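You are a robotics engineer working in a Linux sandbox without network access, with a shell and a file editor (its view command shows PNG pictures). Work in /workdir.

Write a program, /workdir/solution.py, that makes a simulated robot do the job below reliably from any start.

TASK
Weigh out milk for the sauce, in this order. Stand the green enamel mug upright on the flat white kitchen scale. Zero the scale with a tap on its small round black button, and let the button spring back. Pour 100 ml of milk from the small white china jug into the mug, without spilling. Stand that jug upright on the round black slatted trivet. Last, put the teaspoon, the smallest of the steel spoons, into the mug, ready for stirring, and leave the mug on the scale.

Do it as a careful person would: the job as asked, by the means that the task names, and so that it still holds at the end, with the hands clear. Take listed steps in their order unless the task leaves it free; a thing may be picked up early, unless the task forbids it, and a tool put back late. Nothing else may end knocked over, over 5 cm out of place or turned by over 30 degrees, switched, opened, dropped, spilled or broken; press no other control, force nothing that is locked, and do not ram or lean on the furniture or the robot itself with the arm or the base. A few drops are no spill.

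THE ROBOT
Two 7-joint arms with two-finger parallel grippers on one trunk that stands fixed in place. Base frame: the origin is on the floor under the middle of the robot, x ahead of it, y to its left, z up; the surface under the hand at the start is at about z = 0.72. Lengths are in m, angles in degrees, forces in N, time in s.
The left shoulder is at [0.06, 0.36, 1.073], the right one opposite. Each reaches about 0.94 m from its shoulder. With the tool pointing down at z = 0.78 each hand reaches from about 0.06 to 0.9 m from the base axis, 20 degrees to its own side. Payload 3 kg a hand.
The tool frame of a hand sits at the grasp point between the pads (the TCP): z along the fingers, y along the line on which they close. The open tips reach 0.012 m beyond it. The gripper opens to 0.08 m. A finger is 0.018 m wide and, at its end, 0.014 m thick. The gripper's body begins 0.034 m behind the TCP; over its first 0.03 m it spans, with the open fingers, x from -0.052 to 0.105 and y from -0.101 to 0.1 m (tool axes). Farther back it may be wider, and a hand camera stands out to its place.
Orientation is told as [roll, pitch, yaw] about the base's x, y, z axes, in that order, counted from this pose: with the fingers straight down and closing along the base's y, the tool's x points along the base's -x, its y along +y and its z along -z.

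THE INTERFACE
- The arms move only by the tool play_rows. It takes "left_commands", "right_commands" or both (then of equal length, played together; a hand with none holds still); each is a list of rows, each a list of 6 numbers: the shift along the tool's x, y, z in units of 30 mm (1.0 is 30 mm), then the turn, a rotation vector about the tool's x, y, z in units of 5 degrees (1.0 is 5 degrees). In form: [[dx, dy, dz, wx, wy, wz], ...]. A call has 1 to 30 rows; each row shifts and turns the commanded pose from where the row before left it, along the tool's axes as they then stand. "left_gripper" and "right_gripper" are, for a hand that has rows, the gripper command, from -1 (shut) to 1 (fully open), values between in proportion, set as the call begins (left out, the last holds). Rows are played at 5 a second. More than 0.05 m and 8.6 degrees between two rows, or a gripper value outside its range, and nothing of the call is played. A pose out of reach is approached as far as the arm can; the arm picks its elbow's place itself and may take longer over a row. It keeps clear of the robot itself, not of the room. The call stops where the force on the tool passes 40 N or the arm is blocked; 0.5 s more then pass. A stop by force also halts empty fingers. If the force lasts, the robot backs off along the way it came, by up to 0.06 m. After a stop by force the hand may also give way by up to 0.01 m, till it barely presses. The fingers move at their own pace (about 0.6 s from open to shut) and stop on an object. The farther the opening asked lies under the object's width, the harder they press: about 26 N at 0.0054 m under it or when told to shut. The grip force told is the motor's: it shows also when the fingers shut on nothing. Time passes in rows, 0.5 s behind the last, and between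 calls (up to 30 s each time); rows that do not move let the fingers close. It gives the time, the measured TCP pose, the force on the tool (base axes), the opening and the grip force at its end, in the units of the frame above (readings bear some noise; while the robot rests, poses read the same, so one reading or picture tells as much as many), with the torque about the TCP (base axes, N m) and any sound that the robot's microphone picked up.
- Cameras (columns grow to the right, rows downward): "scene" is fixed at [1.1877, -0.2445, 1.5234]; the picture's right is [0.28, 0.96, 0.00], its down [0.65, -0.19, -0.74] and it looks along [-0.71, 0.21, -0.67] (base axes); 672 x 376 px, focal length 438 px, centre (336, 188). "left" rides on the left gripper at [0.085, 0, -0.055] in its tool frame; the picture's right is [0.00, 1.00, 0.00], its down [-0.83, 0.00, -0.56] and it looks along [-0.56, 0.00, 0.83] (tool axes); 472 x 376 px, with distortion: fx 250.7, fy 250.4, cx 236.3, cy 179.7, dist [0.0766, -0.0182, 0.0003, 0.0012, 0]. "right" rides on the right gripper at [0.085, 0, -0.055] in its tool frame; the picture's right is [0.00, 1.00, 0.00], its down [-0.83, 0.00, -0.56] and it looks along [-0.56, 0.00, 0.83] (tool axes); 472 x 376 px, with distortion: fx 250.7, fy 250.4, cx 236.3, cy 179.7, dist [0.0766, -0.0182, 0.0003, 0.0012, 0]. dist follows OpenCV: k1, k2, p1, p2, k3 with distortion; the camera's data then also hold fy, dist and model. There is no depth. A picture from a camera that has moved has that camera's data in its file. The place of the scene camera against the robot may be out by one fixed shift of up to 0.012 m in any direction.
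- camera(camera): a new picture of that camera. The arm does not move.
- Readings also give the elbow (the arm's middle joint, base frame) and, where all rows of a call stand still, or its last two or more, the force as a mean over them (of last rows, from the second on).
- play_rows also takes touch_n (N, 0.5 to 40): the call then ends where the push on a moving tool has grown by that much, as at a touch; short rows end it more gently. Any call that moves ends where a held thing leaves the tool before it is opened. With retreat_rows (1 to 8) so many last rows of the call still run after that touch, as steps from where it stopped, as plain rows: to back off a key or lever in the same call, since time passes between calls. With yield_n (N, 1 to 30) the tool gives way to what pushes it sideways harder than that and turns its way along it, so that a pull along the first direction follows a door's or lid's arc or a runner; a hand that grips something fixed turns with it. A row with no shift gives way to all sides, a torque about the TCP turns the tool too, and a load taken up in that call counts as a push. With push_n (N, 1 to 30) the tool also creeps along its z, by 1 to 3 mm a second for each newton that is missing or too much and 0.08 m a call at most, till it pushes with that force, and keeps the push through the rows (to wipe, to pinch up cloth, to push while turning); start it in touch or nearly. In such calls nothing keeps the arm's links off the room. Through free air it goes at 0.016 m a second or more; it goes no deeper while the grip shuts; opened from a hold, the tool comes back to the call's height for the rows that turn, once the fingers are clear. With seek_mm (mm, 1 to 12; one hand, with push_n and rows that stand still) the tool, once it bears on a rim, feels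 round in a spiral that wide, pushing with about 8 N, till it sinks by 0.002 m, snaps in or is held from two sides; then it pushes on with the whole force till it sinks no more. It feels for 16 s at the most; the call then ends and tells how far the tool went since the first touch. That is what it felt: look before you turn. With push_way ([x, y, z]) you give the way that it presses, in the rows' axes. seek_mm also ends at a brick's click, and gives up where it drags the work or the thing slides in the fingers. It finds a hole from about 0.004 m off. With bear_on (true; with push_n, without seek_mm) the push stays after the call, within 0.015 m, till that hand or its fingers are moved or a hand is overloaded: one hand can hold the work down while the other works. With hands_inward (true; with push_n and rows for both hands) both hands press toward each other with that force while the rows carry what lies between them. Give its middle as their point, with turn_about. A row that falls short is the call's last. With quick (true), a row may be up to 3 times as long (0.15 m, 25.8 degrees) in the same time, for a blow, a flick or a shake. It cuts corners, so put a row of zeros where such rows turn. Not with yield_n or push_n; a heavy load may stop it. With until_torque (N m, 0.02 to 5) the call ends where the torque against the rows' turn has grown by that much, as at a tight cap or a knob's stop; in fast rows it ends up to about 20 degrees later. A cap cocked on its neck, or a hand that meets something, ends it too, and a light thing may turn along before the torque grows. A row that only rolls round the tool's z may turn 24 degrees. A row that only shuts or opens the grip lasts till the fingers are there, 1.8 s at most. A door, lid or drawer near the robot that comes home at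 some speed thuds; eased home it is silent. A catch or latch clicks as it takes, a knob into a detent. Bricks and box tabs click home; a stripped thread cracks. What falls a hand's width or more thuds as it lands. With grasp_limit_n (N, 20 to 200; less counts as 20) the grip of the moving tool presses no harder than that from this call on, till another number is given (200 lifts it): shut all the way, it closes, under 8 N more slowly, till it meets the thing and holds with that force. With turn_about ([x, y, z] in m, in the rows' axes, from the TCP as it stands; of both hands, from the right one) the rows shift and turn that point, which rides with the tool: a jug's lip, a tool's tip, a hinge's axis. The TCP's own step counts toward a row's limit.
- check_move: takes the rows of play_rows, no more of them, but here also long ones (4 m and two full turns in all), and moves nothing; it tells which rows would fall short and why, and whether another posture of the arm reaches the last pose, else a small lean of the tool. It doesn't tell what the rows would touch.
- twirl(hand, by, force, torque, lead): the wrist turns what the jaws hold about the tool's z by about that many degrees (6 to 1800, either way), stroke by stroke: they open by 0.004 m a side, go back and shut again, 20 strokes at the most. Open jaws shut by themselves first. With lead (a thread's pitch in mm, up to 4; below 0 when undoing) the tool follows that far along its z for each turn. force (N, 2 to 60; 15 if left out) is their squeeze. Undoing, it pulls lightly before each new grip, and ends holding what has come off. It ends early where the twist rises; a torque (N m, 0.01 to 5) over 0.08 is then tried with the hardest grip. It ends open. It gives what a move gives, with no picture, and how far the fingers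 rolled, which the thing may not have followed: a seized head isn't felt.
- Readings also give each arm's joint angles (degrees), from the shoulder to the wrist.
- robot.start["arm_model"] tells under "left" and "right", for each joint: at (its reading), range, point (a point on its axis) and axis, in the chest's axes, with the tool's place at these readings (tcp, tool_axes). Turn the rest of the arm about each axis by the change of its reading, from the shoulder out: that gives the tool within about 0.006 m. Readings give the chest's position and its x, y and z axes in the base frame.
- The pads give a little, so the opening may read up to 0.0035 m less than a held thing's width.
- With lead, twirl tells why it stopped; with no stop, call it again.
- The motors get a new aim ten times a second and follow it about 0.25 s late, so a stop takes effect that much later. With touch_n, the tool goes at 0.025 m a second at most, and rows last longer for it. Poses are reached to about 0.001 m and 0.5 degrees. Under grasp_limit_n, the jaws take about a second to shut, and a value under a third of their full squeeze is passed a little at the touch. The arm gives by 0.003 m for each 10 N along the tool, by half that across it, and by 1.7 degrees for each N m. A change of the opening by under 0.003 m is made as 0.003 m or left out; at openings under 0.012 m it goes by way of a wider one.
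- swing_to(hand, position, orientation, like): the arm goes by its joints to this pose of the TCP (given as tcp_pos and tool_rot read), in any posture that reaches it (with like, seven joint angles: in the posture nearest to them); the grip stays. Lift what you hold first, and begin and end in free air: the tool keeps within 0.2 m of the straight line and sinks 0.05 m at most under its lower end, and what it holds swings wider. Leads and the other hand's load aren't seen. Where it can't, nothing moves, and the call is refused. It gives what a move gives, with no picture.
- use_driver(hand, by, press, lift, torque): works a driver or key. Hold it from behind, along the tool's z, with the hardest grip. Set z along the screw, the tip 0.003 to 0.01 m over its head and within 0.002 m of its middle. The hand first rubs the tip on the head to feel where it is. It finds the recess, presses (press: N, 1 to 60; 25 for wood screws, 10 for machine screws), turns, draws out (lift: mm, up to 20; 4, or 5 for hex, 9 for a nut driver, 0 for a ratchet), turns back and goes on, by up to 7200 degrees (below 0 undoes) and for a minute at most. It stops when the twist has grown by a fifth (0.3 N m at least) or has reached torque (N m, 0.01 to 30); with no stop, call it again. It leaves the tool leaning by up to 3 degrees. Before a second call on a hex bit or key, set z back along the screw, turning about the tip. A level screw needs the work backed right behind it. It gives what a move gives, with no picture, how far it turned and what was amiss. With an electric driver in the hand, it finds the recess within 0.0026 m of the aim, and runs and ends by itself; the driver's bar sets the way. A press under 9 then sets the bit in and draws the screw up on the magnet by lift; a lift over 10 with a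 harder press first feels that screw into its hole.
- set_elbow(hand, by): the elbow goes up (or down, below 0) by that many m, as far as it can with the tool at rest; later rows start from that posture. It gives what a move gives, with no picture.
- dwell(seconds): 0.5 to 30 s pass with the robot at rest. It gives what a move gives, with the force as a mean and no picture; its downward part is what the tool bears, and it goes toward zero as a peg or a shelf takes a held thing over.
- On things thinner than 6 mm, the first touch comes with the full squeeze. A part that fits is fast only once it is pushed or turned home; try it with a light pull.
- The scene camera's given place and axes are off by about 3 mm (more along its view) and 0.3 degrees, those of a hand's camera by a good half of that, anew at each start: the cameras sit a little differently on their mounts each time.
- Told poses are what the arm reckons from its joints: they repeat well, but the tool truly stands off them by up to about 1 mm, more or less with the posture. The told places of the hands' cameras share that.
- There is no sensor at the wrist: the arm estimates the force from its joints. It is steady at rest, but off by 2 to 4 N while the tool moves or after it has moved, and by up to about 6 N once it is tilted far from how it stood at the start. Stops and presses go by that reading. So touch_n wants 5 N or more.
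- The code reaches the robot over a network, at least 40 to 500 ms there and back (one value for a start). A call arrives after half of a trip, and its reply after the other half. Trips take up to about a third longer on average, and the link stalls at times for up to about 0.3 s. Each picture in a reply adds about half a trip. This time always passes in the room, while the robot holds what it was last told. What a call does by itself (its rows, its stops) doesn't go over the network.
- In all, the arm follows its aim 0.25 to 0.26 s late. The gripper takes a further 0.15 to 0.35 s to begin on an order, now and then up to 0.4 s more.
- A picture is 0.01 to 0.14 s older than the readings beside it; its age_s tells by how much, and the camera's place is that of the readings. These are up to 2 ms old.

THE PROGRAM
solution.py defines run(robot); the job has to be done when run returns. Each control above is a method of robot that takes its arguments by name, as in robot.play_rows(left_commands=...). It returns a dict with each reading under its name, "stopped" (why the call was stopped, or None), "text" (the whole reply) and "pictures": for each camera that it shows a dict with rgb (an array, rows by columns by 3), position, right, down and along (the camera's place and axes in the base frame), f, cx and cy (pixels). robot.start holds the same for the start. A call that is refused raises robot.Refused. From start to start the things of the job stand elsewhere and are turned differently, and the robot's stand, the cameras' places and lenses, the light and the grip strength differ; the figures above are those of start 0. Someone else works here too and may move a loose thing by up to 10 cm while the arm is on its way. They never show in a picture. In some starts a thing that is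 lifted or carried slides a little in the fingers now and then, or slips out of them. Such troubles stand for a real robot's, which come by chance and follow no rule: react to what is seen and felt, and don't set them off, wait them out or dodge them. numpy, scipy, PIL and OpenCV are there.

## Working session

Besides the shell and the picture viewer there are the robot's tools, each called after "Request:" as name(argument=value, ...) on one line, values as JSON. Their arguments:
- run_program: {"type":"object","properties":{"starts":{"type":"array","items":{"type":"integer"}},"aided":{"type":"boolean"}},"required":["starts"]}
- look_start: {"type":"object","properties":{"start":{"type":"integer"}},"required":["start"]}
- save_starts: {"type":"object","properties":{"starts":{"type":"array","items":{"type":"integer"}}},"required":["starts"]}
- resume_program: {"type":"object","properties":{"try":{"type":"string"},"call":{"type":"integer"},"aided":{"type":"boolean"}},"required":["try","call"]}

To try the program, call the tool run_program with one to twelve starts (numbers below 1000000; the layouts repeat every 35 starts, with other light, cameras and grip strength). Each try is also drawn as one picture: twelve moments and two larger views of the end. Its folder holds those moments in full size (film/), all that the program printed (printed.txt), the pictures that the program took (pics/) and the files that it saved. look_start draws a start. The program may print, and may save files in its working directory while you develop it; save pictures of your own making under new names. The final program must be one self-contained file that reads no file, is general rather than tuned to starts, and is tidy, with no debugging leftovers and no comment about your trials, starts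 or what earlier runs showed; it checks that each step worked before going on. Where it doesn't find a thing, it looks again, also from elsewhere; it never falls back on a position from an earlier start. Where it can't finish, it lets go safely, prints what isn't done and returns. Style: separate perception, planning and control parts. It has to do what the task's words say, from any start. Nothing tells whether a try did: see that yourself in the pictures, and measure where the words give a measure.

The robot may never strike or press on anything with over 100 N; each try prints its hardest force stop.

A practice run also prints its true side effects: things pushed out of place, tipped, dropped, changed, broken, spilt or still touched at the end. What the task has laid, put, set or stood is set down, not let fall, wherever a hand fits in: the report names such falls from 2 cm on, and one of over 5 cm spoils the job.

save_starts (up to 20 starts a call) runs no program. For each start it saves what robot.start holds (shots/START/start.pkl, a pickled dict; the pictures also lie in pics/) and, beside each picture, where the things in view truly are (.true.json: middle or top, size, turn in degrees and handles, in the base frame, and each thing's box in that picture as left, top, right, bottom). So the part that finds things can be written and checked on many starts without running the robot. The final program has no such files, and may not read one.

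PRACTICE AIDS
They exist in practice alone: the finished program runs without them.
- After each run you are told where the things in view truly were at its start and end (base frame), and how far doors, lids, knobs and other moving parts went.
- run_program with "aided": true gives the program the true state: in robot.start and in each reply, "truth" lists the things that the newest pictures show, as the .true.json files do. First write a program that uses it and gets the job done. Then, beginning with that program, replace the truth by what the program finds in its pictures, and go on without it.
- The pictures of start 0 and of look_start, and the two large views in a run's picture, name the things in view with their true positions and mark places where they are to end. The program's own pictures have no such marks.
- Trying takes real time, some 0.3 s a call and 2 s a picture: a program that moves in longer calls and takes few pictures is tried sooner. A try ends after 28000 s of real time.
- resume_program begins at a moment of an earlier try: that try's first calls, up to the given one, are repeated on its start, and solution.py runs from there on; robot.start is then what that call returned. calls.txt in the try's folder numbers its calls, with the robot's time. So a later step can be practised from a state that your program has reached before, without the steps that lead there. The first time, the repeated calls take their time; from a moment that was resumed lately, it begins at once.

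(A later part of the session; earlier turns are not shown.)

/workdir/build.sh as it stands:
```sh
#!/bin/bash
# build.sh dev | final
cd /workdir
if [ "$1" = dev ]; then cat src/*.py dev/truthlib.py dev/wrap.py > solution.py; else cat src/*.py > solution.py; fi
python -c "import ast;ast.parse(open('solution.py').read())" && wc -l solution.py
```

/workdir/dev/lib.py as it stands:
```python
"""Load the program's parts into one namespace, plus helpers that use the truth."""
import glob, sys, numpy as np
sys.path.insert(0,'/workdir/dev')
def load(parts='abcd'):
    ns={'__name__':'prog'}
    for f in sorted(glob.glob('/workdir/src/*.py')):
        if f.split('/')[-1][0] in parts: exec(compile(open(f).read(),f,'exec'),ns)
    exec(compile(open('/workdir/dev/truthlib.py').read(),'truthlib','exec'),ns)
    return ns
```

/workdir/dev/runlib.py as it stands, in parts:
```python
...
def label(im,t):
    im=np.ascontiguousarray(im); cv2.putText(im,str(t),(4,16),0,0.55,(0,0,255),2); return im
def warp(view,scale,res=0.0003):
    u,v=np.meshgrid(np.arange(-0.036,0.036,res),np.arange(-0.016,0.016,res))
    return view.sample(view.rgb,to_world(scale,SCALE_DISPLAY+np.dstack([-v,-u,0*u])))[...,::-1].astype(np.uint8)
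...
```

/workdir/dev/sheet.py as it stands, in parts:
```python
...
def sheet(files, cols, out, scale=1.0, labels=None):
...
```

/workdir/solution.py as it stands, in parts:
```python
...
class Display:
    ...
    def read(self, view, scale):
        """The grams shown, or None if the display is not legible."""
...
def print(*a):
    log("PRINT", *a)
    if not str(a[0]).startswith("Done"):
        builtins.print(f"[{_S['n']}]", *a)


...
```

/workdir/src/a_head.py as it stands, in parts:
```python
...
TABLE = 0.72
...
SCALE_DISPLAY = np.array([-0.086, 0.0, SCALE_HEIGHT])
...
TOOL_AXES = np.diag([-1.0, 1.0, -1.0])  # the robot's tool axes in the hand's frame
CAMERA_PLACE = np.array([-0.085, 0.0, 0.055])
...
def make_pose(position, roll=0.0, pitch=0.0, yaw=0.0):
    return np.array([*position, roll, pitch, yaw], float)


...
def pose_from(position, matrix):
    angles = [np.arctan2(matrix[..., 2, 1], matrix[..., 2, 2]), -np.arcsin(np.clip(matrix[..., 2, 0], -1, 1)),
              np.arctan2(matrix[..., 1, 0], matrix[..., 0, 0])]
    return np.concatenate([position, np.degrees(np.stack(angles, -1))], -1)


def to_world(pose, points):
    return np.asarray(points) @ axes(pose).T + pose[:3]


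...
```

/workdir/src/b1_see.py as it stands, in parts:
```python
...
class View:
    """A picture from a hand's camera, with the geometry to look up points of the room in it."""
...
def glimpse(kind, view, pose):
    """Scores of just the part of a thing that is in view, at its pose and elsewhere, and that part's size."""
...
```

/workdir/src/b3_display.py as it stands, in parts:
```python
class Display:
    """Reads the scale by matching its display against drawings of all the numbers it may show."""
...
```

```bash
cd /workdir; ./build.sh final; cp solution.py dev/final_v1.py; grep -nE "open\(|pickle|truth|import |print\(" solution.py; awk 'length>120' solution.py | wc -l; grep -niE "start[0-9 ]|trial|earlier run|debug|TODO" solution.py | head -20; python - <<'EOF'
import ast,re
src=open('/workdir/solution.py').read(); tree=ast.parse(src)
names=[n.name for n in ast.walk(tree) if isinstance(n,(ast.FunctionDef,ast.ClassDef))]
names+=[t.id for n in ast.walk(tree) if isinstance(n,ast.Assign) for tt in n.targets for t in ast.walk(tt) if isinstance(t,ast.Name) and t.id.isupper()]
print([n for n in set(names) if len(re.findall(r'\b'+n+r'\b',src))<2])
EOF
ls runs | sed 's/.*start//' | sort -n | tail -3
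```

```text
1927 solution.py
8:from collections import namedtuple
9:from contextlib import suppress
10:from functools import cache, partial
11:from itertools import product
13:import cv2
14:import numpy as np
15:from scipy import ndimage
16:from scipy.interpolate import CubicSpline, interp1d
17:from scipy.spatial import cKDTree
18:from scipy.spatial.transform import Rotation
1734:            print("Done:", name)
1742:                print(f"Trying again: {setback}.")
1926:        print(f"Stopped: {reason}. Not done: {'; '.join(job.steps)}.")
0
633:            line = start + shares * way + bend * np.sin(np.pi * shares) * np.cross(UP, way)
1012:        allowed = np.full(len(owner), self.MAX_STRAIN) if free_start else np.maximum(self.MAX_STRAIN, worst + 2)
1033:            between = start + share * (end - start)
1441:        """Find where the hands' cameras truly sit; the pictures of the start then serve as first views."""
1528:        """Swing to the start of a plan; tell whether the arm got there."""
1545:        """Swing to the start of the first plan that can be reached, and give that plan."""
1561:        """Bring a thing to the start of one of its goals, by way of a stopover if need be; give the plan."""
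1639:        """Carry the load to the start of a goal, planning anew whenever it slides; give the plan, if any."""
[]
179
180
181
```

Request:
run_program(starts=[1000,1001,1002,1003,1004,1005,1006,1007,1008,1009,1010,1011])

```text
start 1000: the program ran to its end; ended at 558 s after 273 calls; force stops 0; side effects: none; picture: runs/031_start1000/film.png
truly, at the start (base frame, m): enamel mug middle [0.415, 0.244, 0.76], turned 168.0 degrees; kitchen scale pan top [0.793, 0.095, 0.738], turned -90.0 degrees; kitchen scale tare button middle [0.689, 0.04, 0.739], slid to -0.0 (shut 0.0, open 0.002); milk jug middle [0.707, -0.256, 0.77], turned -89.0 degrees; trivet top [0.454, -0.417, 0.738], turned -3.0 degrees; teaspoon middle [0.487, 0.358, 0.727], turned 155.0 degrees; ladle middle [0.81, 0.35, 0.764], turned 180.0 degrees; groundnut bowl middle [0.725, -0.1, 0.754], turned 180.0 degrees; serving spoon middle [0.81, 0.25, 0.731], turned 180.0 degrees; salt dish middle [0.835, -0.27, 0.743], turned 180.0 degrees; trivet middle [0.454, -0.417, 0.729], turned -3.0 degrees; mortar middle [0.875, -0.125, 0.765], turned 180.0 degrees
truly, at the end (base frame, m): enamel mug middle [0.778, 0.105, 0.778], turned 123.0 degrees; kitchen scale tare button middle [0.689, 0.04, 0.739], slid to -0.0 (shut 0.0, open 0.002); milk jug middle [0.471, -0.417, 0.788], turned 0.0 degrees; teaspoon middle [0.787, 0.077, 0.795], turned 100.0 degrees; trivet middle [0.454, -0.417, 0.729], turned -3.0 degrees
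truly, parts that move: kitchen scale tare button slides from 0 (shut) to 2 (open) mm: -0 at the start, -0 to -0 on the way, -0 at the end; dial turns from 0 (shut) to 355 (open) degrees: 0 at the start, 0 to 0 on the way, 0 at the end
Done: stand the mug on the scale
Done: zero the scale
Done: pour 100 ml of milk
Done: stand the jug on the trivet
Trying again: the spoon slipped out.
Trying again: the spoon slipped out.
Done: put the teaspoon into the mug
Done: see that all is in place

start 1001: the program ran to its end; ended at 448 s after 238 calls; force stops 0; side effects: none; picture: runs/031_start1001/film.png
truly, at the start (base frame, m): enamel mug middle [0.422, 0.163, 0.76], turned -25.0 degrees; kitchen scale pan top [0.643, 0.195, 0.738], turned -90.0 degrees; kitchen scale tare button middle [0.539, 0.14, 0.739], slid to -0.0 (shut 0.0, open 0.002); milk jug middle [0.299, 0.032, 0.77], turned -91.0 degrees; trivet top [0.316, -0.23, 0.738], turned -141.0 degrees; teaspoon middle [0.374, 0.521, 0.727], turned 71.0 degrees; groundnut bowl middle [0.575, 0.0, 0.754], turned 180.0 degrees; mortar middle [0.725, -0.025, 0.765], turned 180.0 degrees; salt dish middle [0.685, -0.17, 0.743], turned 180.0 degrees; ladle middle [0.66, 0.45, 0.764], turned 180.0 degrees; kitchen scale middle [0.625, 0.195, 0.729], turned -90.0 degrees; serving spoon middle [0.66, 0.35, 0.731], turned 180.0 degrees
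truly, at the end (base frame, m): enamel mug middle [0.628, 0.2, 0.778], turned 117.0 degrees; kitchen scale tare button middle [0.539, 0.14, 0.739], slid to -0.0 (shut 0.0, open 0.002); milk jug middle [0.356, -0.216, 0.788], turned 1.0 degrees; trivet top [0.316, -0.23, 0.738], turned -141.0 degrees; teaspoon middle [0.637, 0.204, 0.798], turned -102.0 degrees; ladle middle [0.66, 0.45, 0.764], turned 180.0 degrees; front left ring knob middle [0.567, -0.605, 0.767], turned to 0.0 degrees (shut 0.0, open 160.0)
truly, parts that move: kitchen scale tare button slides from 0 (shut) to 2 (open) mm: -0 at the start, -0 to -0 on the way, -0 at the end; front left ring knob turns from 0 (shut) to 160 (open) degrees: 0 at the start, 0 to 0 on the way, 0 at the end; dial turns from 0 (shut) to 355 (open) degrees: 0 at the start, 0 to 0 on the way, 0 at the end
Done: stand the mug on the scale
Done: zero the scale
Done: pour 100 ml of milk
Done: stand the jug on the trivet
Trying again: the spoon slipped out.
Done: put the teaspoon into the mug
Done: see that all is in place

start 1002: the program ran to its end; ended at 689 s after 422 calls; force stops 0; side effects: none; picture: runs/031_start1002/film.png
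truly, at the start (base frame, m): enamel mug middle [0.304, 0.15, 0.76], turned 22.0 degrees; kitchen scale pan top [0.643, 0.095, 0.738], turned -90.0 degrees; kitchen scale tare button middle [0.539, 0.04, 0.739], slid to -0.0 (shut 0.0, open 0.002); milk jug middle [0.323, -0.026, 0.77], turned 129.0 degrees; trivet top [0.366, -0.469, 0.738], turned 174.0 degrees; teaspoon middle [0.385, 0.398, 0.727], turned 130.0 degrees; ladle middle [0.66, 0.35, 0.764], turned 180.0 degrees; mortar middle [0.725, -0.125, 0.765], turned 180.0 degrees; serving spoon middle [0.66, 0.25, 0.731], turned 180.0 degrees; groundnut bowl middle [0.575, -0.1, 0.754], turned 180.0 degrees; salt dish middle [0.685, -0.27, 0.743], turned 180.0 degrees; kitchen scale middle [0.625, 0.095, 0.729], turned -90.0 degrees; pestle middle [0.775, 0.08, 0.739], turned -85.0 degrees
truly, at the end (base frame, m): enamel mug middle [0.631, 0.107, 0.778], turned 117.0 degrees; kitchen scale pan top [0.643, 0.095, 0.738], turned -90.0 degrees; kitchen scale tare button middle [0.539, 0.04, 0.739], slid to -0.0 (shut 0.0, open 0.002); milk jug middle [0.378, -0.475, 0.788], turned -30.0 degrees; trivet top [0.366, -0.469, 0.738], turned 174.0 degrees; teaspoon middle [0.648, 0.105, 0.794], turned -141.0 degrees; trivet middle [0.366, -0.469, 0.729], turned 174.0 degrees
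truly, parts that move: kitchen scale tare button slides from 0 (shut) to 2 (open) mm: -0 at the start, -0 to -0 on the way, -0 at the end; dial turns from 0 (shut) to 355 (open) degrees: 0 at the start, 0 to 0 on the way, 0 at the end
Done: stand the mug on the scale
Done: zero the scale
Trying again: the mug is not under the jug.
Trying again: the mug is not under the jug.
Done: pour 100 ml of milk
Done: stand the jug on the trivet
Trying again: the spoon slipped out.
Done: put the teaspoon into the mug
Done: see that all is in place

start 1003: the program ran to its end; ended at 413 s after 211 calls; force stops 0; side effects: none; picture: runs/031_start1003/film.png
truly, at the start (base frame, m): enamel mug middle [0.383, 0.238, 0.76], turned 105.0 degrees; kitchen scale pan top [0.643, 0.195, 0.738], turned -90.0 degrees; kitchen scale tare button middle [0.539, 0.14, 0.739], slid to -0.0 (shut 0.0, open 0.002); milk jug middle [0.428, -0.22, 0.77], turned 161.0 degrees; trivet top [0.385, -0.414, 0.738], turned 38.0 degrees; teaspoon middle [0.378, 0.458, 0.727], turned 5.0 degrees; ladle middle [0.66, 0.45, 0.764], turned 180.0 degrees; serving spoon middle [0.66, 0.35, 0.731], turned 180.0 degrees; kitchen scale middle [0.625, 0.195, 0.729], turned -90.0 degrees; groundnut bowl middle [0.575, 0.0, 0.754], turned 180.0 degrees; pestle middle [0.775, 0.18, 0.739], turned -85.0 degrees; mortar middle [0.725, -0.025, 0.765], turned 180.0 degrees
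truly, at the end (base frame, m): enamel mug middle [0.63, 0.208, 0.778], turned 115.0 degrees; kitchen scale pan top [0.643, 0.195, 0.738], turned -90.0 degrees; kitchen scale tare button middle [0.539, 0.14, 0.739], slid to -0.0 (shut 0.0, open 0.002); milk jug middle [0.392, -0.43, 0.788], turned -61.0 degrees; trivet top [0.385, -0.414, 0.738], turned 38.0 degrees; teaspoon middle [0.619, 0.195, 0.796], turned -2.0 degrees; trivet middle [0.385, -0.414, 0.729], turned 38.0 degrees; ladle middle [0.66, 0.45, 0.764], turned 180.0 degrees; front left ring knob middle [0.567, -0.605, 0.767], turned to 0.0 degrees (shut 0.0, open 160.0)
truly, parts that move: kitchen scale tare button slides from 0 (shut) to 2 (open) mm: -0 at the start, -0 to -0 on the way, -0 at the end; front left ring knob turns from 0 (shut) to 160 (open) degrees: 0 at the start, 0 to 0 on the way, 0 at the end; dial turns from 0 (shut) to 355 (open) degrees: 0 at the start, 0 to 0 on the way, 0 at the end
Done: stand the mug on the scale
Done: zero the scale
Done: pour 100 ml of milk
Done: stand the jug on the trivet
Done: put the teaspoon into the mug
Done: see that all is in place

start 1004: the program ran to its end; ended at 381 s after 206 calls; force stops 0; side effects: none; picture: runs/031_start1004/film.png
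truly, at the start (base frame, m): enamel mug middle [0.261, 0.101, 0.76], turned -113.0 degrees; kitchen scale pan top [0.643, 0.195, 0.738], turned -90.0 degrees; kitchen scale tare button middle [0.539, 0.14, 0.739], slid to -0.0 (shut 0.0, open 0.002); milk jug middle [0.363, -0.053, 0.77], turned -56.0 degrees; trivet top [0.411, -0.271, 0.738], turned 151.0 degrees; teaspoon middle [0.464, 0.211, 0.727], turned 70.0 degrees; ladle middle [0.66, 0.45, 0.764], turned 180.0 degrees; serving spoon middle [0.66, 0.35, 0.731], turned 180.0 degrees; kitchen scale middle [0.625, 0.195, 0.729], turned -90.0 degrees; groundnut bowl middle [0.575, 0.0, 0.754], turned 180.0 degrees; trivet middle [0.411, -0.271, 0.729], turned 151.0 degrees; pestle middle [0.775, 0.18, 0.739], turned -85.0 degrees; utensil crock middle [0.9, 0.32, 0.8], turned 180.0 degrees
truly, at the end (base frame, m): enamel mug middle [0.629, 0.208, 0.778], turned 125.0 degrees; kitchen scale pan top [0.643, 0.195, 0.738], turned -90.0 degrees; kitchen scale tare button middle [0.539, 0.14, 0.739], slid to -0.0 (shut 0.0, open 0.002); milk jug middle [0.4, -0.286, 0.788], turned -120.0 degrees; teaspoon middle [0.635, 0.18, 0.795], turned 79.0 degrees; trivet middle [0.411, -0.271, 0.729], turned 151.0 degrees; ladle middle [0.66, 0.45, 0.764], turned 180.0 degrees
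truly, parts that move: kitchen scale tare button slides from 0 (shut) to 2 (open) mm: -0 at the start, -0 to -0 on the way, -0 at the end; front left ring knob turns from 0 (shut) to 160 (open) degrees: 0 at the start, 0 to 0 on the way, 0 at the end; dial turns from 0 (shut) to 355 (open) degrees: 0 at the start, 0 to 0 on the way, 0 at the end
Trying again: the mug is not where it was.
Trying again: the mug is not where it was.
Done: stand the mug on the scale
Done: zero the scale
Done: pour 100 ml of milk
Done: stand the jug on the trivet
Done: put the teaspoon into the mug
Done: see that all is in place

start 1005: the program ran to its end; ended at 437 s after 204 calls; force stops 0; side effects: none; picture: runs/031_start1005/film.png
truly, at the start (base frame, m): enamel mug middle [0.344, 0.096, 0.76], turned -29.0 degrees; kitchen scale pan top [0.643, 0.195, 0.738], turned -90.0 degrees; kitchen scale tare button middle [0.539, 0.14, 0.739], slid to -0.0 (shut 0.0, open 0.002); milk jug middle [0.294, -0.169, 0.77], turned -168.0 degrees; trivet top [0.318, -0.333, 0.738], turned -178.0 degrees; teaspoon middle [0.288, 0.536, 0.727], turned 0.0 degrees; groundnut bowl middle [0.575, 0.0, 0.754], turned 180.0 degrees; mortar middle [0.725, -0.025, 0.765], turned 180.0 degrees; salt dish middle [0.685, -0.17, 0.743], turned 180.0 degrees; ladle middle [0.66, 0.45, 0.764], turned 180.0 degrees; serving spoon middle [0.66, 0.35, 0.731], turned 180.0 degrees; kitchen scale middle [0.625, 0.195, 0.729], turned -90.0 degrees; trivet middle [0.318, -0.333, 0.729], turned -178.0 degrees; bowl of boiled managu middle [0.655, -0.35, 0.76], turned 180.0 degrees
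truly, at the end (base frame, m): enamel mug middle [0.63, 0.212, 0.778], turned 116.0 degrees; kitchen scale pan top [0.643, 0.195, 0.738], turned -90.0 degrees; kitchen scale tare button middle [0.539, 0.14, 0.739], slid to -0.0 (shut 0.0, open 0.002); milk jug middle [0.325, -0.308, 0.788], turned -1.0 degrees; trivet top [0.318, -0.333, 0.738], turned -178.0 degrees; teaspoon middle [0.621, 0.2, 0.795], turned 1.0 degrees; trivet middle [0.318, -0.333, 0.729], turned -178.0 degrees; ladle middle [0.66, 0.45, 0.764], turned 180.0 degrees; front left ring knob middle [0.567, -0.605, 0.767], turned to 0.0 degrees (shut 0.0, open 160.0)
truly, parts that move: kitchen scale tare button slides from 0 (shut) to 2 (open) mm: -0 at the start, -0 to -0 on the way, -0 at the end; front left ring knob turns from 0 (shut) to 160 (open) degrees: 0 at the start, 0 to 0 on the way, 0 at the end; dial turns from 0 (shut) to 355 (open) degrees: 0 at the start, 0 to 0 on the way, 0 at the end
Done: stand the mug on the scale
Done: zero the scale
Done: pour 100 ml of milk
Done: stand the jug on the trivet
Done: put the teaspoon into the mug
Done: see that all is in place

start 1006: the program ran to its end; ended at 334 s after 190 calls; force stops 0; side effects: none; picture: runs/031_start1006/film.png
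truly, at the start (base frame, m): enamel mug middle [0.363, 0.08, 0.76], turned 73.0 degrees; kitchen scale pan top [0.643, 0.145, 0.738], turned -90.0 degrees; kitchen scale tare button middle [0.539, 0.09, 0.739], slid to -0.0 (shut 0.0, open 0.002); milk jug middle [0.396, -0.08, 0.77], turned 97.0 degrees; trivet top [0.389, -0.308, 0.738], turned -88.0 degrees; teaspoon middle [0.371, 0.227, 0.727], turned 154.0 degrees; groundnut bowl middle [0.575, -0.05, 0.754], turned 180.0 degrees; kitchen scale middle [0.625, 0.145, 0.729], turned -90.0 degrees; serving spoon middle [0.66, 0.3, 0.731], turned 180.0 degrees; ladle middle [0.66, 0.4, 0.764], turned 180.0 degrees; mortar middle [0.725, -0.075, 0.765], turned 180.0 degrees; trivet middle [0.389, -0.308, 0.729], turned -88.0 degrees; salt dish middle [0.685, -0.22, 0.743], turned 180.0 degrees
truly, at the end (base frame, m): enamel mug middle [0.63, 0.158, 0.778], turned 116.0 degrees; kitchen scale pan top [0.643, 0.145, 0.738], turned -90.0 degrees; kitchen scale tare button middle [0.539, 0.09, 0.739], slid to -0.0 (shut 0.0, open 0.002); milk jug middle [0.394, -0.284, 0.788], turned 0.0 degrees; trivet top [0.389, -0.308, 0.738], turned -88.0 degrees; teaspoon middle [0.632, 0.129, 0.795], turned 78.0 degrees; trivet middle [0.389, -0.308, 0.729], turned -88.0 degrees; ladle middle [0.66, 0.4, 0.764], turned 180.0 degrees
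truly, parts that move: kitchen scale tare button slides from 0 (shut) to 2 (open) mm: -0 at the start, -0 to -0 on the way, -0 at the end; dial turns from 0 (shut) to 355 (open) degrees: 0 at the start, 0 to 0 on the way, 0 at the end
Done: stand the mug on the scale
Done: zero the scale
Done: pour 100 ml of milk
Done: stand the jug on the trivet
Done: put the teaspoon into the mug
Done: see that all is in place

start 1007: the program ran to its end; ended at 473 s after 241 calls; force stops 0; side effects: none; picture: runs/031_start1007/film.png
truly, at the start (base frame, m): enamel mug middle [0.489, 0.115, 0.76], turned -142.0 degrees; kitchen scale pan top [0.843, 0.145, 0.738], turned -90.0 degrees; kitchen scale tare button middle [0.739, 0.09, 0.739], slid to -0.0 (shut 0.0, open 0.002); milk jug middle [0.459, -0.219, 0.77], turned 58.0 degrees; trivet top [0.583, -0.476, 0.738], turned -18.0 degrees; teaspoon middle [0.528, 0.484, 0.727], turned 142.0 degrees; ladle middle [0.86, 0.4, 0.764], turned 180.0 degrees; trivet middle [0.583, -0.476, 0.729], turned -18.0 degrees
truly, at the end (base frame, m): enamel mug middle [0.816, 0.158, 0.778], turned 119.0 degrees; kitchen scale tare button middle [0.739, 0.09, 0.739], slid to -0.0 (shut 0.0, open 0.002); milk jug middle [0.599, -0.473, 0.788], turned 0.0 degrees; trivet top [0.583, -0.476, 0.738], turned -18.0 degrees; teaspoon middle [0.836, 0.137, 0.794], turned 140.0 degrees
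truly, parts that move: kitchen scale tare button slides from 0 (shut) to 2 (open) mm: -0 at the start, -0 to -0 on the way, -0 at the end; dial turns from 0 (shut) to 355 (open) degrees: 0 at the start, 0 to 0 on the way, 0 at the end; front left ring knob turns from 0 (shut) to 160 (open) degrees: 0 at the start, 0 to 0 on the way, 0 at the end; back left ring knob turns from 0 (shut) to 160 (open) degrees: 0 at the start, 0 to 0 on the way, 0 at the end
Done: stand the mug on the scale
Done: zero the scale
Trying again: the jug has to be taken anew.
Done: pour 100 ml of milk
Done: stand the jug on the trivet
Done: put the teaspoon into the mug
Done: see that all is in place

start 1008: the program ran to its end; ended at 481 s after 224 calls; force stops 0; side effects: none; picture: runs/031_start1008/film.png
truly, at the start (base frame, m): enamel mug middle [0.405, -0.05, 0.76], turned -39.0 degrees; kitchen scale pan top [0.643, 0.145, 0.738], turned -90.0 degrees; kitchen scale tare button middle [0.539, 0.09, 0.739], slid to -0.0 (shut 0.0, open 0.002); milk jug middle [0.254, 0.008, 0.77], turned -115.0 degrees; trivet top [0.361, -0.34, 0.738], turned 36.0 degrees; teaspoon middle [0.409, 0.41, 0.727], turned -31.0 degrees; salt dish middle [0.685, -0.22, 0.743], turned 180.0 degrees; mortar middle [0.725, -0.075, 0.765], turned 180.0 degrees; bowl of boiled managu middle [0.655, -0.4, 0.76], turned 180.0 degrees; groundnut bowl middle [0.575, -0.05, 0.754], turned 180.0 degrees; ladle middle [0.66, 0.4, 0.764], turned 180.0 degrees; serving spoon middle [0.66, 0.3, 0.731], turned 180.0 degrees; lid middle [0.835, -0.465, 0.823], turned -100.0 degrees; kitchen scale middle [0.625, 0.145, 0.729], turned -90.0 degrees; groundnut paste jar middle [0.835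, -0.465, 0.775], turned -100.0 degrees; trivet middle [0.361, -0.34, 0.729], turned 36.0 degrees
truly, at the end (base frame, m): enamel mug middle [0.629, 0.159, 0.778], turned 119.0 degrees; kitchen scale pan top [0.643, 0.145, 0.738], turned -90.0 degrees; kitchen scale tare button middle [0.539, 0.09, 0.739], slid to -0.0 (shut 0.0, open 0.002); milk jug middle [0.401, -0.329, 0.788], turned 30.0 degrees; teaspoon middle [0.623, 0.151, 0.794], turned 3.0 degrees; trivet middle [0.361, -0.34, 0.729], turned 36.0 degrees; ladle middle [0.66, 0.4, 0.764], turned 180.0 degrees
truly, parts that move: kitchen scale tare button slides from 0 (shut) to 2 (open) mm: -0 at the start, -0 to -0 on the way, -0 at the end; dial turns from 0 (shut) to 355 (open) degrees: 0 at the start, 0 to 0 on the way, 0 at the end
Done: stand the mug on the scale
Done: zero the scale
Done: pour 100 ml of milk
Done: stand the jug on the trivet
Trying again: the spoon is not in view.
Done: put the teaspoon into the mug
Done: see that all is in place

start 1009: the program ran to its end; ended at 473 s after 219 calls; force stops 0; side effects: none; picture: runs/031_start1009/film.png
truly, at the start (base frame, m): enamel mug middle [0.453, 0.32, 0.76], turned -89.0 degrees; kitchen scale pan top [0.643, 0.195, 0.738], turned -90.0 degrees; kitchen scale tare button middle [0.539, 0.14, 0.739], slid to -0.0 (shut 0.0, open 0.002); milk jug middle [0.391, -0.037, 0.77], turned 125.0 degrees; trivet top [0.362, -0.236, 0.738], turned -3.0 degrees; teaspoon middle [0.284, 0.442, 0.727], turned 23.0 degrees; ladle middle [0.66, 0.45, 0.764], turned 180.0 degrees; serving spoon middle [0.66, 0.35, 0.731], turned 180.0 degrees; groundnut bowl middle [0.575, 0.0, 0.754], turned 180.0 degrees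; mortar middle [0.725, -0.025, 0.765], turned 180.0 degrees; kitchen scale middle [0.625, 0.195, 0.729], turned -90.0 degrees
truly, at the end (base frame, m): enamel mug middle [0.632, 0.207, 0.778], turned 118.0 degrees; kitchen scale pan top [0.643, 0.195, 0.738], turned -90.0 degrees; kitchen scale tare button middle [0.539, 0.14, 0.739], slid to -0.0 (shut 0.0, open 0.002); milk jug middle [0.382, -0.238, 0.788], turned 0.0 degrees; teaspoon middle [0.622, 0.196, 0.795], turned 3.0 degrees; ladle middle [0.66, 0.45, 0.764], turned 180.0 degrees; front left ring knob middle [0.567, -0.605, 0.767], turned to 0.0 degrees (shut 0.0, open 160.0)
truly, parts that move: kitchen scale tare button slides from 0 (shut) to 2 (open) mm: -0 at the start, -0 to -0 on the way, -0 at the end; front left ring knob turns from 0 (shut) to 160 (open) degrees: 0 at the start, 0 to 0 on the way, 0 at the end; dial turns from 0 (shut) to 355 (open) degrees: 0 at the start, 0 to 0 on the way, 0 at the end
Done: stand the mug on the scale
Done: zero the scale
Done: pour 100 ml of milk
Done: stand the jug on the trivet
Trying again: the spoon is not in view.
Done: put the teaspoon into the mug
Done: see that all is in place

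start 1010: the program ran to its end; ended at 444 s after 233 calls; force stops 0; side effects: none; picture: runs/031_start1010/film.png
truly, at the start (base frame, m): enamel mug middle [0.475, 0.15, 0.76], turned -75.0 degrees; kitchen scale pan top [0.693, 0.145, 0.738], turned -90.0 degrees; kitchen scale tare button middle [0.589, 0.09, 0.739], slid to -0.0 (shut 0.0, open 0.002); milk jug middle [0.346, -0.002, 0.77], turned -46.0 degrees; trivet top [0.346, -0.23, 0.738], turned 102.0 degrees; teaspoon middle [0.428, 0.441, 0.727], turned -102.0 degrees; ladle middle [0.71, 0.4, 0.764], turned 180.0 degrees; serving spoon middle [0.71, 0.3, 0.731], turned 180.0 degrees; groundnut bowl middle [0.625, -0.05, 0.754], turned 180.0 degrees; trivet middle [0.346, -0.23, 0.729], turned 102.0 degrees
truly, at the end (base frame, m): enamel mug middle [0.681, 0.158, 0.778], turned 114.0 degrees; kitchen scale pan top [0.693, 0.145, 0.738], turned -90.0 degrees; kitchen scale tare button middle [0.589, 0.09, 0.739], slid to -0.0 (shut 0.0, open 0.002); milk jug middle [0.361, -0.229, 0.788], turned 0.0 degrees; teaspoon middle [0.694, 0.158, 0.795], turned -121.0 degrees
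truly, parts that move: kitchen scale tare button slides from 0 (shut) to 2 (open) mm: -0 at the start, -0 to -0 on the way, -0 at the end; dial turns from 0 (shut) to 355 (open) degrees: 0 at the start, 0 to 0 on the way, 0 at the end
Done: stand the mug on the scale
Done: zero the scale
Trying again: the jug slipped out.
Done: pour 100 ml of milk
Done: stand the jug on the trivet
Done: put the teaspoon into the mug
Done: see that all is in place

start 1011: the program ran to its end; ended at 589 s after 300 calls; force stops 0; side effects: none; picture: runs/031_start1011/film.png
truly, at the start (base frame, m): enamel mug middle [0.454, 0.044, 0.76], turned 86.0 degrees; kitchen scale pan top [0.693, 0.145, 0.738], turned -90.0 degrees; kitchen scale tare button middle [0.589, 0.09, 0.739], slid to -0.0 (shut 0.0, open 0.002); milk jug middle [0.318, -0.036, 0.77], turned 15.0 degrees; trivet top [0.417, -0.477, 0.738], turned 162.0 degrees; teaspoon middle [0.318, 0.446, 0.727], turned 1.0 degrees; salt dish middle [0.735, -0.22, 0.743], turned 180.0 degrees; groundnut bowl middle [0.625, -0.05, 0.754], turned 180.0 degrees; mortar middle [0.775, -0.075, 0.765], turned 180.0 degrees; bowl of boiled managu middle [0.705, -0.4, 0.76], turned 180.0 degrees; ladle middle [0.71, 0.4, 0.764], turned 180.0 degrees; lid middle [0.885, -0.465, 0.823], turned -100.0 degrees; serving spoon middle [0.71, 0.3, 0.731], turned 180.0 degrees; groundnut paste jar middle [0.885, -0.465, 0.775], turned -100.0 degrees
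truly, at the end (base frame, m): enamel mug middle [0.681, 0.16, 0.778], turned 126.0 degrees; kitchen scale pan top [0.693, 0.145, 0.738], turned -90.0 degrees; kitchen scale tare button middle [0.589, 0.09, 0.739], slid to -0.0 (shut 0.0, open 0.002); milk jug middle [0.424, -0.488, 0.788], turned -60.0 degrees; trivet top [0.417, -0.477, 0.738], turned 162.0 degrees; teaspoon middle [0.682, 0.134, 0.797], turned 44.0 degrees; trivet middle [0.417, -0.477, 0.729], turned 162.0 degrees
truly, parts that move: kitchen scale tare button slides from 0 (shut) to 2 (open) mm: -0 at the start, -0 to -0 on the way, -0 at the end; dial turns from 0 (shut) to 355 (open) degrees: 0 at the start, 0 to 0 on the way, 0 at the end; front left ring knob turns from 0 (shut) to 160 (open) degrees: 0 at the start, 0 to 0 on the way, 0 at the end; back left ring knob turns from 0 (shut) to 160 (open) degrees: 0 at the start, 0 to 0 on the way, 0 at the end
Done: stand the mug on the scale
Done: zero the scale
Trying again: the jug slipped out.
Done: pour 100 ml of milk
Done: stand the jug on the trivet
Trying again: the spoon slipped out.
Trying again: the spoon slipped out.
Done: put the teaspoon into the mug
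Done: see that all is in place
```

```bash
cd /workdir; cmp solution.py dev/final_v1.py && echo same; ls runs/031_start1002/pics | head -8; ls runs/031_start1002/pics/*.png | wc -l; f=$(ls runs/031_start1002/pics/*.json | sed -n 20p); echo $f; cat $f; echo; sed -n 1,12p runs/031_start1002/calls.txt | cut -c1-250; cat dev/t_final.py | head -40; cat dev/sheet.py
```

```text
same
000_left.json
000_left.png
000_right.json
000_right.png
000_scene.json
000_scene.png
002_left.json
002_left.png
181
runs/031_start1002/pics/054_left.json
{"position": [0.4603, 0.0454, 0.947], "right": [-0.3267, 0.9451, 0.0081], "down": [0.7266, 0.2457, 0.6416], "along": [0.6043, 0.2155, -0.767], "f": 250.7, "cx": 236.3, "cy": 179.7, "fy": 250.4, "dist": [0.0766, -0.0182, 0.0003, 0.0012, 0], "model": "radial", "age_s": 0.026}
1 1.7 s swing_to
2 1.7 s camera
3 4.2 s swing_to
4 4.3 s camera
5 4.4 s camera
6 4.5 s camera
7 7.5 s play_rows
8 7.5 s camera
9 10.3 s play_rows
10 13.1 s play_rows
11 13.1 s camera
12 16.1 s play_rows
from runlib import *
ims=[]
for d in sorted(sum([glob.glob(f'/workdir/runs/{p}*') for p in sys.argv[1:]],[])):
    run=d.split('/')[-1]; L=open(d+'/log.txt').read().splitlines()
    ns_=[int(l[1:4]) for l in L if re.search(r'READ 1[2-3]\d',l)]
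    if not ns_: continue
    m=metas(run)[ns_[-1]]; v=rview(run,m); c=v.project(m['things']['mug'][:3]+0.07*UP).astype(int)
    im=cv2.copyMakeBorder(v.rgb[...,::-1].astype(np.uint8),100,100,100,100,0)[c[1]:c[1]+200,c[0]:c[0]+200]
    ims.append(label(im,run[4:]))
sheet(ims,7,'/workdir/view/a.png')
import cv2, numpy as np, sys
def sheet(files, cols, out, scale=1.0, labels=None):
    ims=[]
    for i,f in enumerate(files):
        im=cv2.imread(f) if isinstance(f,str) else f
        if scale!=1: im=cv2.resize(im,None,fx=scale,fy=scale,interpolation=cv2.INTER_CUBIC if scale>1 else cv2.INTER_AREA)
        im=im.copy()
        if labels: cv2.putText(im,str(labels[i]),(4,16),0,0.55,(0,0,255),2)
        ims.append(im)
    h=max(i.shape[0] for i in ims); w=max(i.shape[1] for i in ims)
    rows=(len(ims)+cols-1)//cols
    S=np.zeros((rows*h,cols*w,3),np.uint8)
    for i,im in enumerate(ims):
        S[i//cols*h:i//cols*h+im.shape[0], i%cols*w:i%cols*w+im.shape[1]]=im
    cv2.imwrite(out,S)
if __name__=='__main__':
    for k in range(0,36,9):
        sheet([f'shots/{i}/pics/000_scene.png' for i in range(k,k+9)],3,f'view/scenes_{k}.png',labels=list(range(k,k+9)))
```

View /workdir/runs/031_start1002/film.png

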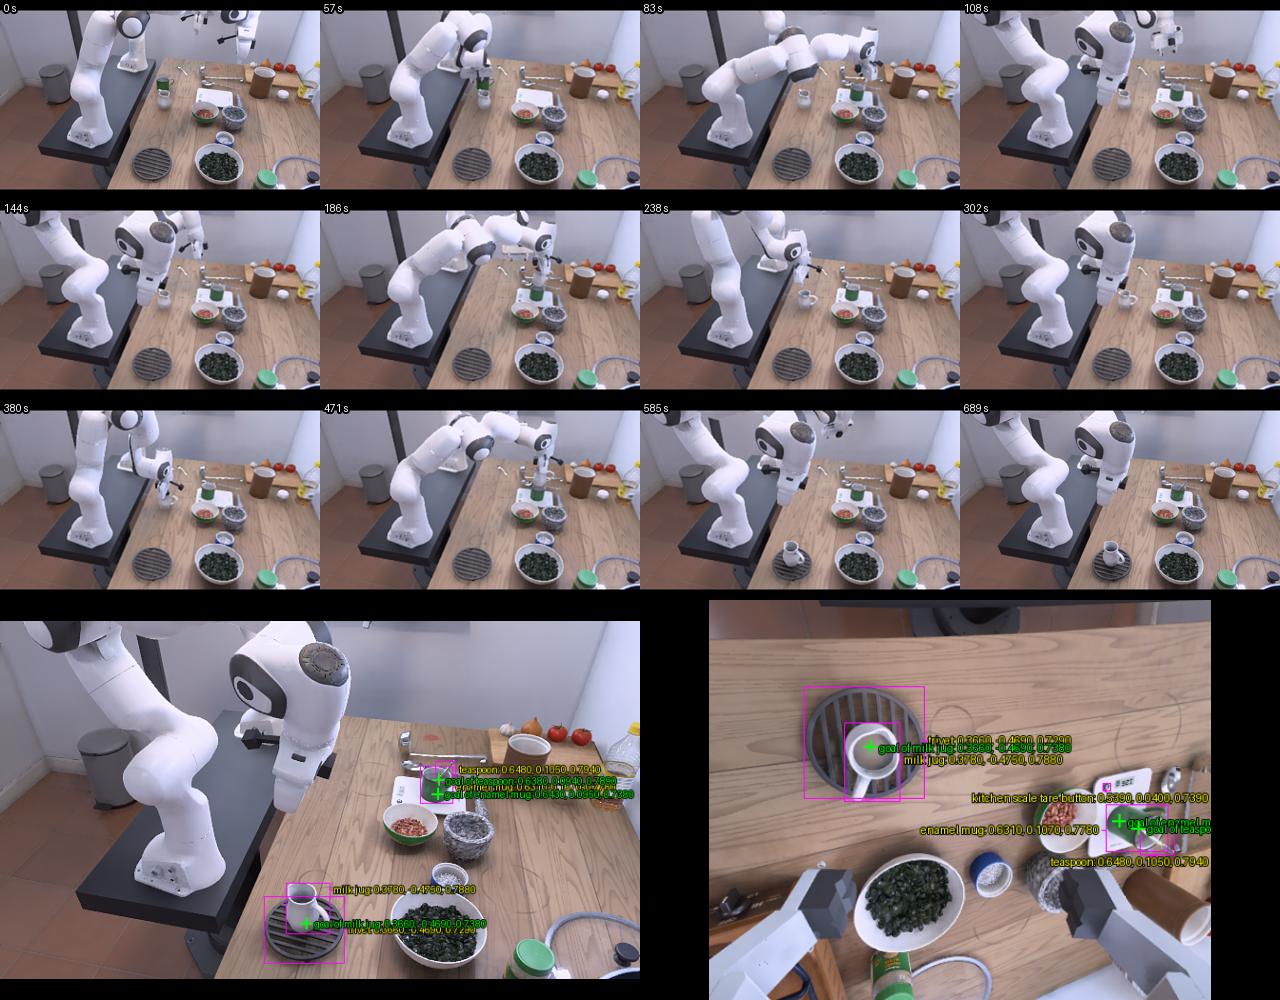

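```bash
cd /workdir/dev; cat > t_milk.py <<'EOF'
"""Readings of the display in the saved pictures of final-build tries (scale pose from the layout's truth)."""
from runlib import *
import json, os
D=Display()
def scale_of(start):
    for f in glob.glob(f'/workdir/shots/{start%35}/**/*.true.json',recursive=True):
        T=json.load(open(f)); T=T if isinstance(T,list) else T.get('things',T)
        for t in T:
            if t['name']=='kitchen scale pan':
                p=t.get('top') or t.get('centre'); return make_pose((p[0]-0.018,p[1],TABLE))
def pview(f):
    pic={k:(np.array(v) if isinstance(v,list) else v) for k,v in json.load(open(f[:-4]+'.json')).items()}
    pic['rgb']=cv2.imread(f)[...,::-1]
    A=np.array([pic['right'],pic['down'],pic['along']]).T
    C=np.array([[0,1,0],[-0.827,0,-0.562],[-0.562,0,0.827]]).T
    R=A@C.T@TOOL_AXES
    hand=pose_from(pic['position']-R@CAMERA_PLACE,R)
    return View(pic,hand,0.08),hand
def pics(run):
    return sorted((f for f in glob.glob(f'/workdir/runs/{run}/pics/*.png') if not os.path.basename(f).startswith('000')),key=lambda f:int(os.path.basename(f).split('_')[0]))
if __name__=='__main__':
    ims=[]
    for d in sorted(sum([glob.glob(f'/workdir/runs/{p}*') for p in sys.argv[1:]],[])):
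        run=os.path.basename(d); sc=scale_of(int(run.split('start')[1])); seq=[]
        for f in pics(run):
            pos=np.array(json.load(open(f[:-4]+'.json'))['position'])
            if np.linalg.norm(pos-to_world(sc,SCALE_DISPLAY))>0.36: continue
            v,_=pview(f); g=D.read(v,sc)
            if g is not None: seq.append((int(os.path.basename(f).split('_')[0]),g,v))
        vals=[g for _,g,_ in seq]
        print(run,[g for i,g in enumerate(vals) if not i or g!=vals[i-1]])
        before=[s for s in seq if 90<s[1]<115][-1:]
        for n,g,v in before+seq[-1:]: ims.append(label(cv2.copyMakeBorder(warp(v,sc),20,0,0,4,0),f'{run[9:]} #{n}'))
    sheet(ims,6,'/workdir/view/a.png')
EOF
python - <<'EOF'
import json,glob
f=glob.glob('/workdir/shots/22/**/*.true.json',recursive=True); print(f); print(open(f[0]).read()[:900])
EOF
OMP_NUM_THREADS=1 python t_milk.py 031_
```

```text
['/workdir/shots/22/pics/000_scene.true.json', '/workdir/shots/22/pics/000_right.true.json', '/workdir/shots/22/pics/000_left.true.json']
{"time_s": 0.0, "things": [{"name": "enamel mug", "centre": [0.304, 0.151, 0.76], "size": [0.118, 0.086, 0.08], "yaw": 22.0, "tilt": 0, "foot_top_z": [0.72, 0.8], "handles": [[0.357, 0.172, 0.771]], "box": [417, 140, 466, 190]}, {"name": "kitchen scale pan", "top": [0.643, 0.095, 0.738], "size": [0.146, 0.14], "yaw": -90.0}, {"name": "kitchen scale tare button", "centre": [0.539, 0.04, 0.739], "handles": [[0.539, 0.04, 0.741]], "moves": "slides", "axis": [0.0, 0.0, -1.0], "now": -0.0, "shut_open": [0.0, 0.002], "box": [456, 272, 465, 281]}, {"name": "milk jug", "centre": [0.323, -0.026, 0.77], "size": [0.115, 0.075, 0.1], "yaw": 129.0, "tilt": 0, "foot_top_z": [0.72, 0.82], "handles": [[0.29, 0.015, 0.784]], "box": [360, 177, 394, 232]}, {"name": "trivet",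 "top": [0.366, -0.469, 0.738], "size": [0.122, 0.122], "yaw": 174.0}, {"name": "teaspoon", "centre": [0.385, 0.398, 0.727], "size": [
031_start1000 [140, 0, 2, 12, 23, 36, 50, 66, 81, 91, 98, 101, 103, 128]
031_start1001 [140, 0, 2, 12, 22, 33, 48, 64, 79, 89, 94, 97, 99, 101, 102, 126]
031_start1002 [140, 0, 4, 16, 19, 20, 19, 24, 27, 28, 34, 46, 58, 74, 85, 92, 96, 99, 101, 102, 126]
031_start1003 [0, 140, 0, 2, 11, 22, 37, 50, 65, 82, 92, 96, 98, 100, 102, 103, 127]
031_start1004 [140, 0, 2, 11, 23, 35, 49, 66, 80, 91, 96, 99, 101, 125]
031_start1005 [140, 0, 3, 13, 24, 36, 52, 68, 83, 93, 97, 100, 102, 104, 128]
031_start1006 [140, 0, 3, 11, 22, 35, 49, 65, 79, 90, 95, 99, 101, 102, 126]
031_start1007 [0, 140, 0, 4, 14, 25, 38, 53, 68, 85, 94, 98, 100, 101, 102, 103, 127]
031_start1008 [140, 0, 2, 12, 22, 35, 49, 64, 81, 91, 95, 99, 101, 102, 126]
031_start1009 [0, 140, 0, 3, 13, 25, 37, 52, 68, 84, 92, 98, 101, 103, 127]
031_start1010 [0, 140, 0, 5, 17, 30, 44, 60, 75, 87, 93, 98, 101, 104, 128]
031_start1011 [140, 0, 2, 9, 20, 31, 44, 58, 74, 85, 93, 98, 100, 101, 102, 126]
```

View /workdir/view/a.png

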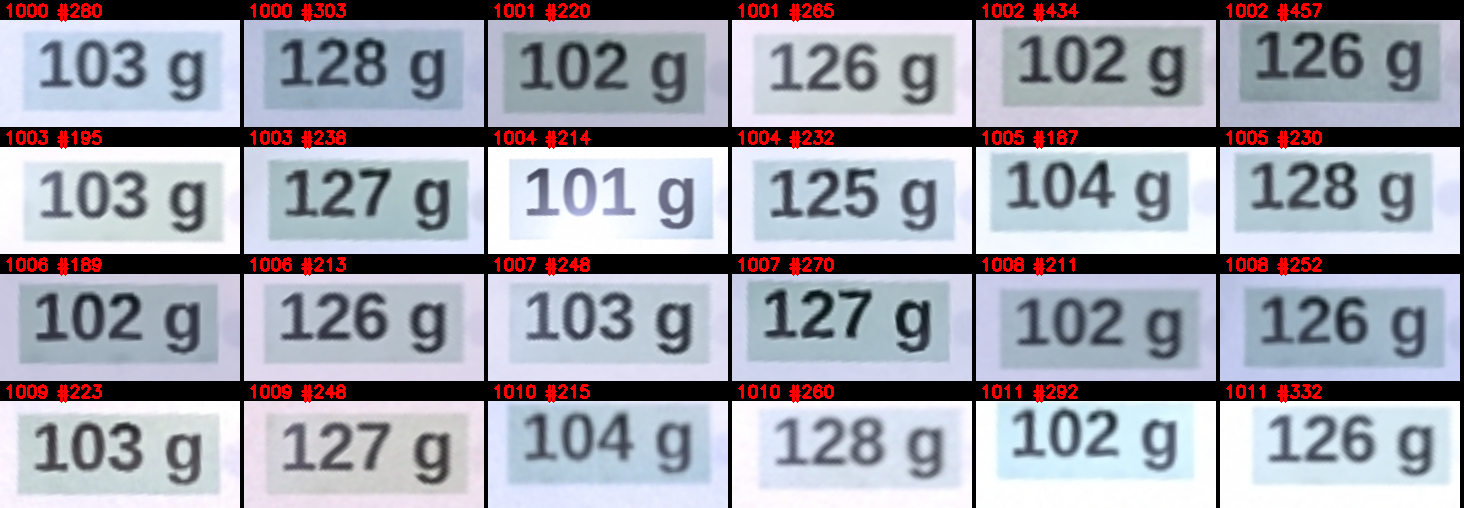

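```bash
cd /workdir/dev; cat > t_1002.py <<'EOF'
from t_milk import *
run='031_start1002'; sc=scale_of(1002)
mug=make_pose((0.6377,0.0945,0.738),yaw=117)
rows=[]
for f in pics(run):
    n=int(os.path.basename(f).split('_')[0])
    if not 70<n<330: continue
    v,hand=pview(f); g=D.read(v,sc) if np.linalg.norm(v.origin-to_world(sc,SCALE_DISPLAY))<0.36 else None
    if g is not None:
        print(n,os.path.basename(f),g,hand.round(3),np.round(glimpse('mug',v,mug),2))
EOF
OMP_NUM_THREADS=1 python t_1002.py
```

```text
75 075_left.png 0 [  0.513   0.096   0.9    -0.271 -17.883  -0.868] [0.67 0.23 1.  ]
80 080_left.png 0 [  0.552   0.166   0.9     0.217 -17.707 -50.712] [0.59 0.25 1.  ]
102 102_left.png 0 [  0.496   0.26    0.9    -0.239  44.119 104.632] [0.41 0.17 0.58]
105 105_left.png 0 [  0.496   0.26    0.9    -0.232  44.138 104.664] [0.48 0.17 0.58]
108 108_left.png 0 [  0.496   0.26    0.9    -0.232  44.138 104.664] [0.49 0.18 0.58]
111 111_left.png 0 [  0.496   0.26    0.9    -0.232  44.138 104.664] [0.5  0.17 0.58]
114 114_left.png 0 [  0.496   0.26    0.9    -0.232  44.138 104.668] [0.5  0.17 0.58]
118 118_left.png 0 [  0.496   0.261   0.9    -0.24   44.138 104.664] [0.5  0.17 0.58]
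121 121_left.png 0 [  0.496   0.26    0.9    -0.232  44.138 104.664] [0.46 0.17 0.58]
124 124_left.png 0 [  0.496   0.261   0.9    -0.232  44.138 104.664] [0.47 0.17 0.58]
127 127_left.png 0 [  0.496   0.26    0.9    -0.232  44.138 104.668] [0.47 0.17 0.58]
130 130_left.png 4 [  0.496   0.26    0.9    -0.232  44.138 104.664] [0.56 0.17 0.58]
133 133_left.png 16 [  0.496   0.26    0.9    -0.232  44.138 104.664] [0.48 0.2  0.58]
137 137_left.png 19 [  0.496   0.26    0.9    -0.232  44.138 104.664] [0.02 0.56 0.58]
191 191_left.png 20 [  0.516   0.095   0.899  -0.066 -17.744  -0.988] [0.69 0.22 1.  ]
210 210_left.png 20 [  0.499   0.262   0.9    -0.063  43.731 104.872] [0.49 0.17 0.56]
213 213_left.png 20 [  0.499   0.262   0.9    -0.063  43.74  104.898] [0.56 0.16 0.56]
216 216_left.png 20 [  0.499   0.262   0.9    -0.063  43.738 104.896] [0.57 0.16 0.56]
219 219_left.png 20 [  0.499   0.262   0.899  -0.063  43.744 104.892] [0.57 0.16 0.56]
222 222_left.png 20 [  0.499   0.262   0.9    -0.063  43.74  104.904] [0.56 0.16 0.56]
226 226_left.png 20 [  0.499   0.262   0.9    -0.063  43.74  104.896] [0.57 0.16 0.56]
229 229_left.png 20 [  0.499   0.262   0.9    -0.063  43.74  104.896] [0.56 0.16 0.56]
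232 232_left.png 20 [  0.499   0.262   0.899  -0.071  43.744 104.892] [0.54 0.17 0.56]
235 235_left.png 20 [  0.499   0.262   0.9    -0.063  43.74  104.896] [0.54 0.16 0.56]
238 238_left.png 19 [  0.499   0.262   0.9    -0.063  43.74  104.903] [0.58 0.16 0.56]
241 241_left.png 19 [  0.499   0.262   0.9    -0.063  43.74  104.903] [0.57 0.16 0.56]
244 244_left.png 24 [  0.499   0.262   0.9    -0.063  43.738 104.903] [0.51 0.19 0.56]
247 247_left.png 27 [  0.499   0.262   0.899  -0.063  43.744 104.903] [0.03 0.45 0.56]
302 302_left.png 28 [  0.552   0.166   0.9    -0.192 -17.251 -50.669] [0.61 0.22 1.  ]
321 321_left.png 28 [  0.49    0.285   0.868   0.108  54.119 104.867] [0.69 0.31 0.54]
324 324_left.png 28 [  0.49    0.285   0.868   0.098  54.103 104.884] [0.71 0.33 0.54]
327 327_left.png 28 [  0.49    0.285   0.868   0.098  54.103 104.892] [0.73 0.34 0.54]
```

```bash
cd /workdir; python - <<'EOF'
import sys; sys.path.insert(0,'dev')
from sheet import sheet
n=[133,137,244,247]
import glob
fs=[f'runs/031_start1002/pics/{k:03d}_left.png' for k in n]
sheet(fs,2,'view/a.png',labels=n,scale=1.3)
EOF
ls runs/031_start1002/pics/*.png | sed 's/.*\///' | sed -n 48,80p | tr '\n' ' '
```

```text
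130_left.png 132_right.png 133_left.png 136_right.png 137_left.png 139_right.png 141_right.png 146_right.png 148_right.png 150_right.png 156_right.png 161_left.png 166_left.png 168_left.png 171_left.png 174_left.png 176_left.png 178_left.png 180_left.png 181_left.png 187_left.png 191_left.png 197_right.png 199_right.png 202_right.png 204_right.png 207_right.png 210_left.png 212_right.png 213_left.png 215_right.png 216_left.png 218_right.png 
```

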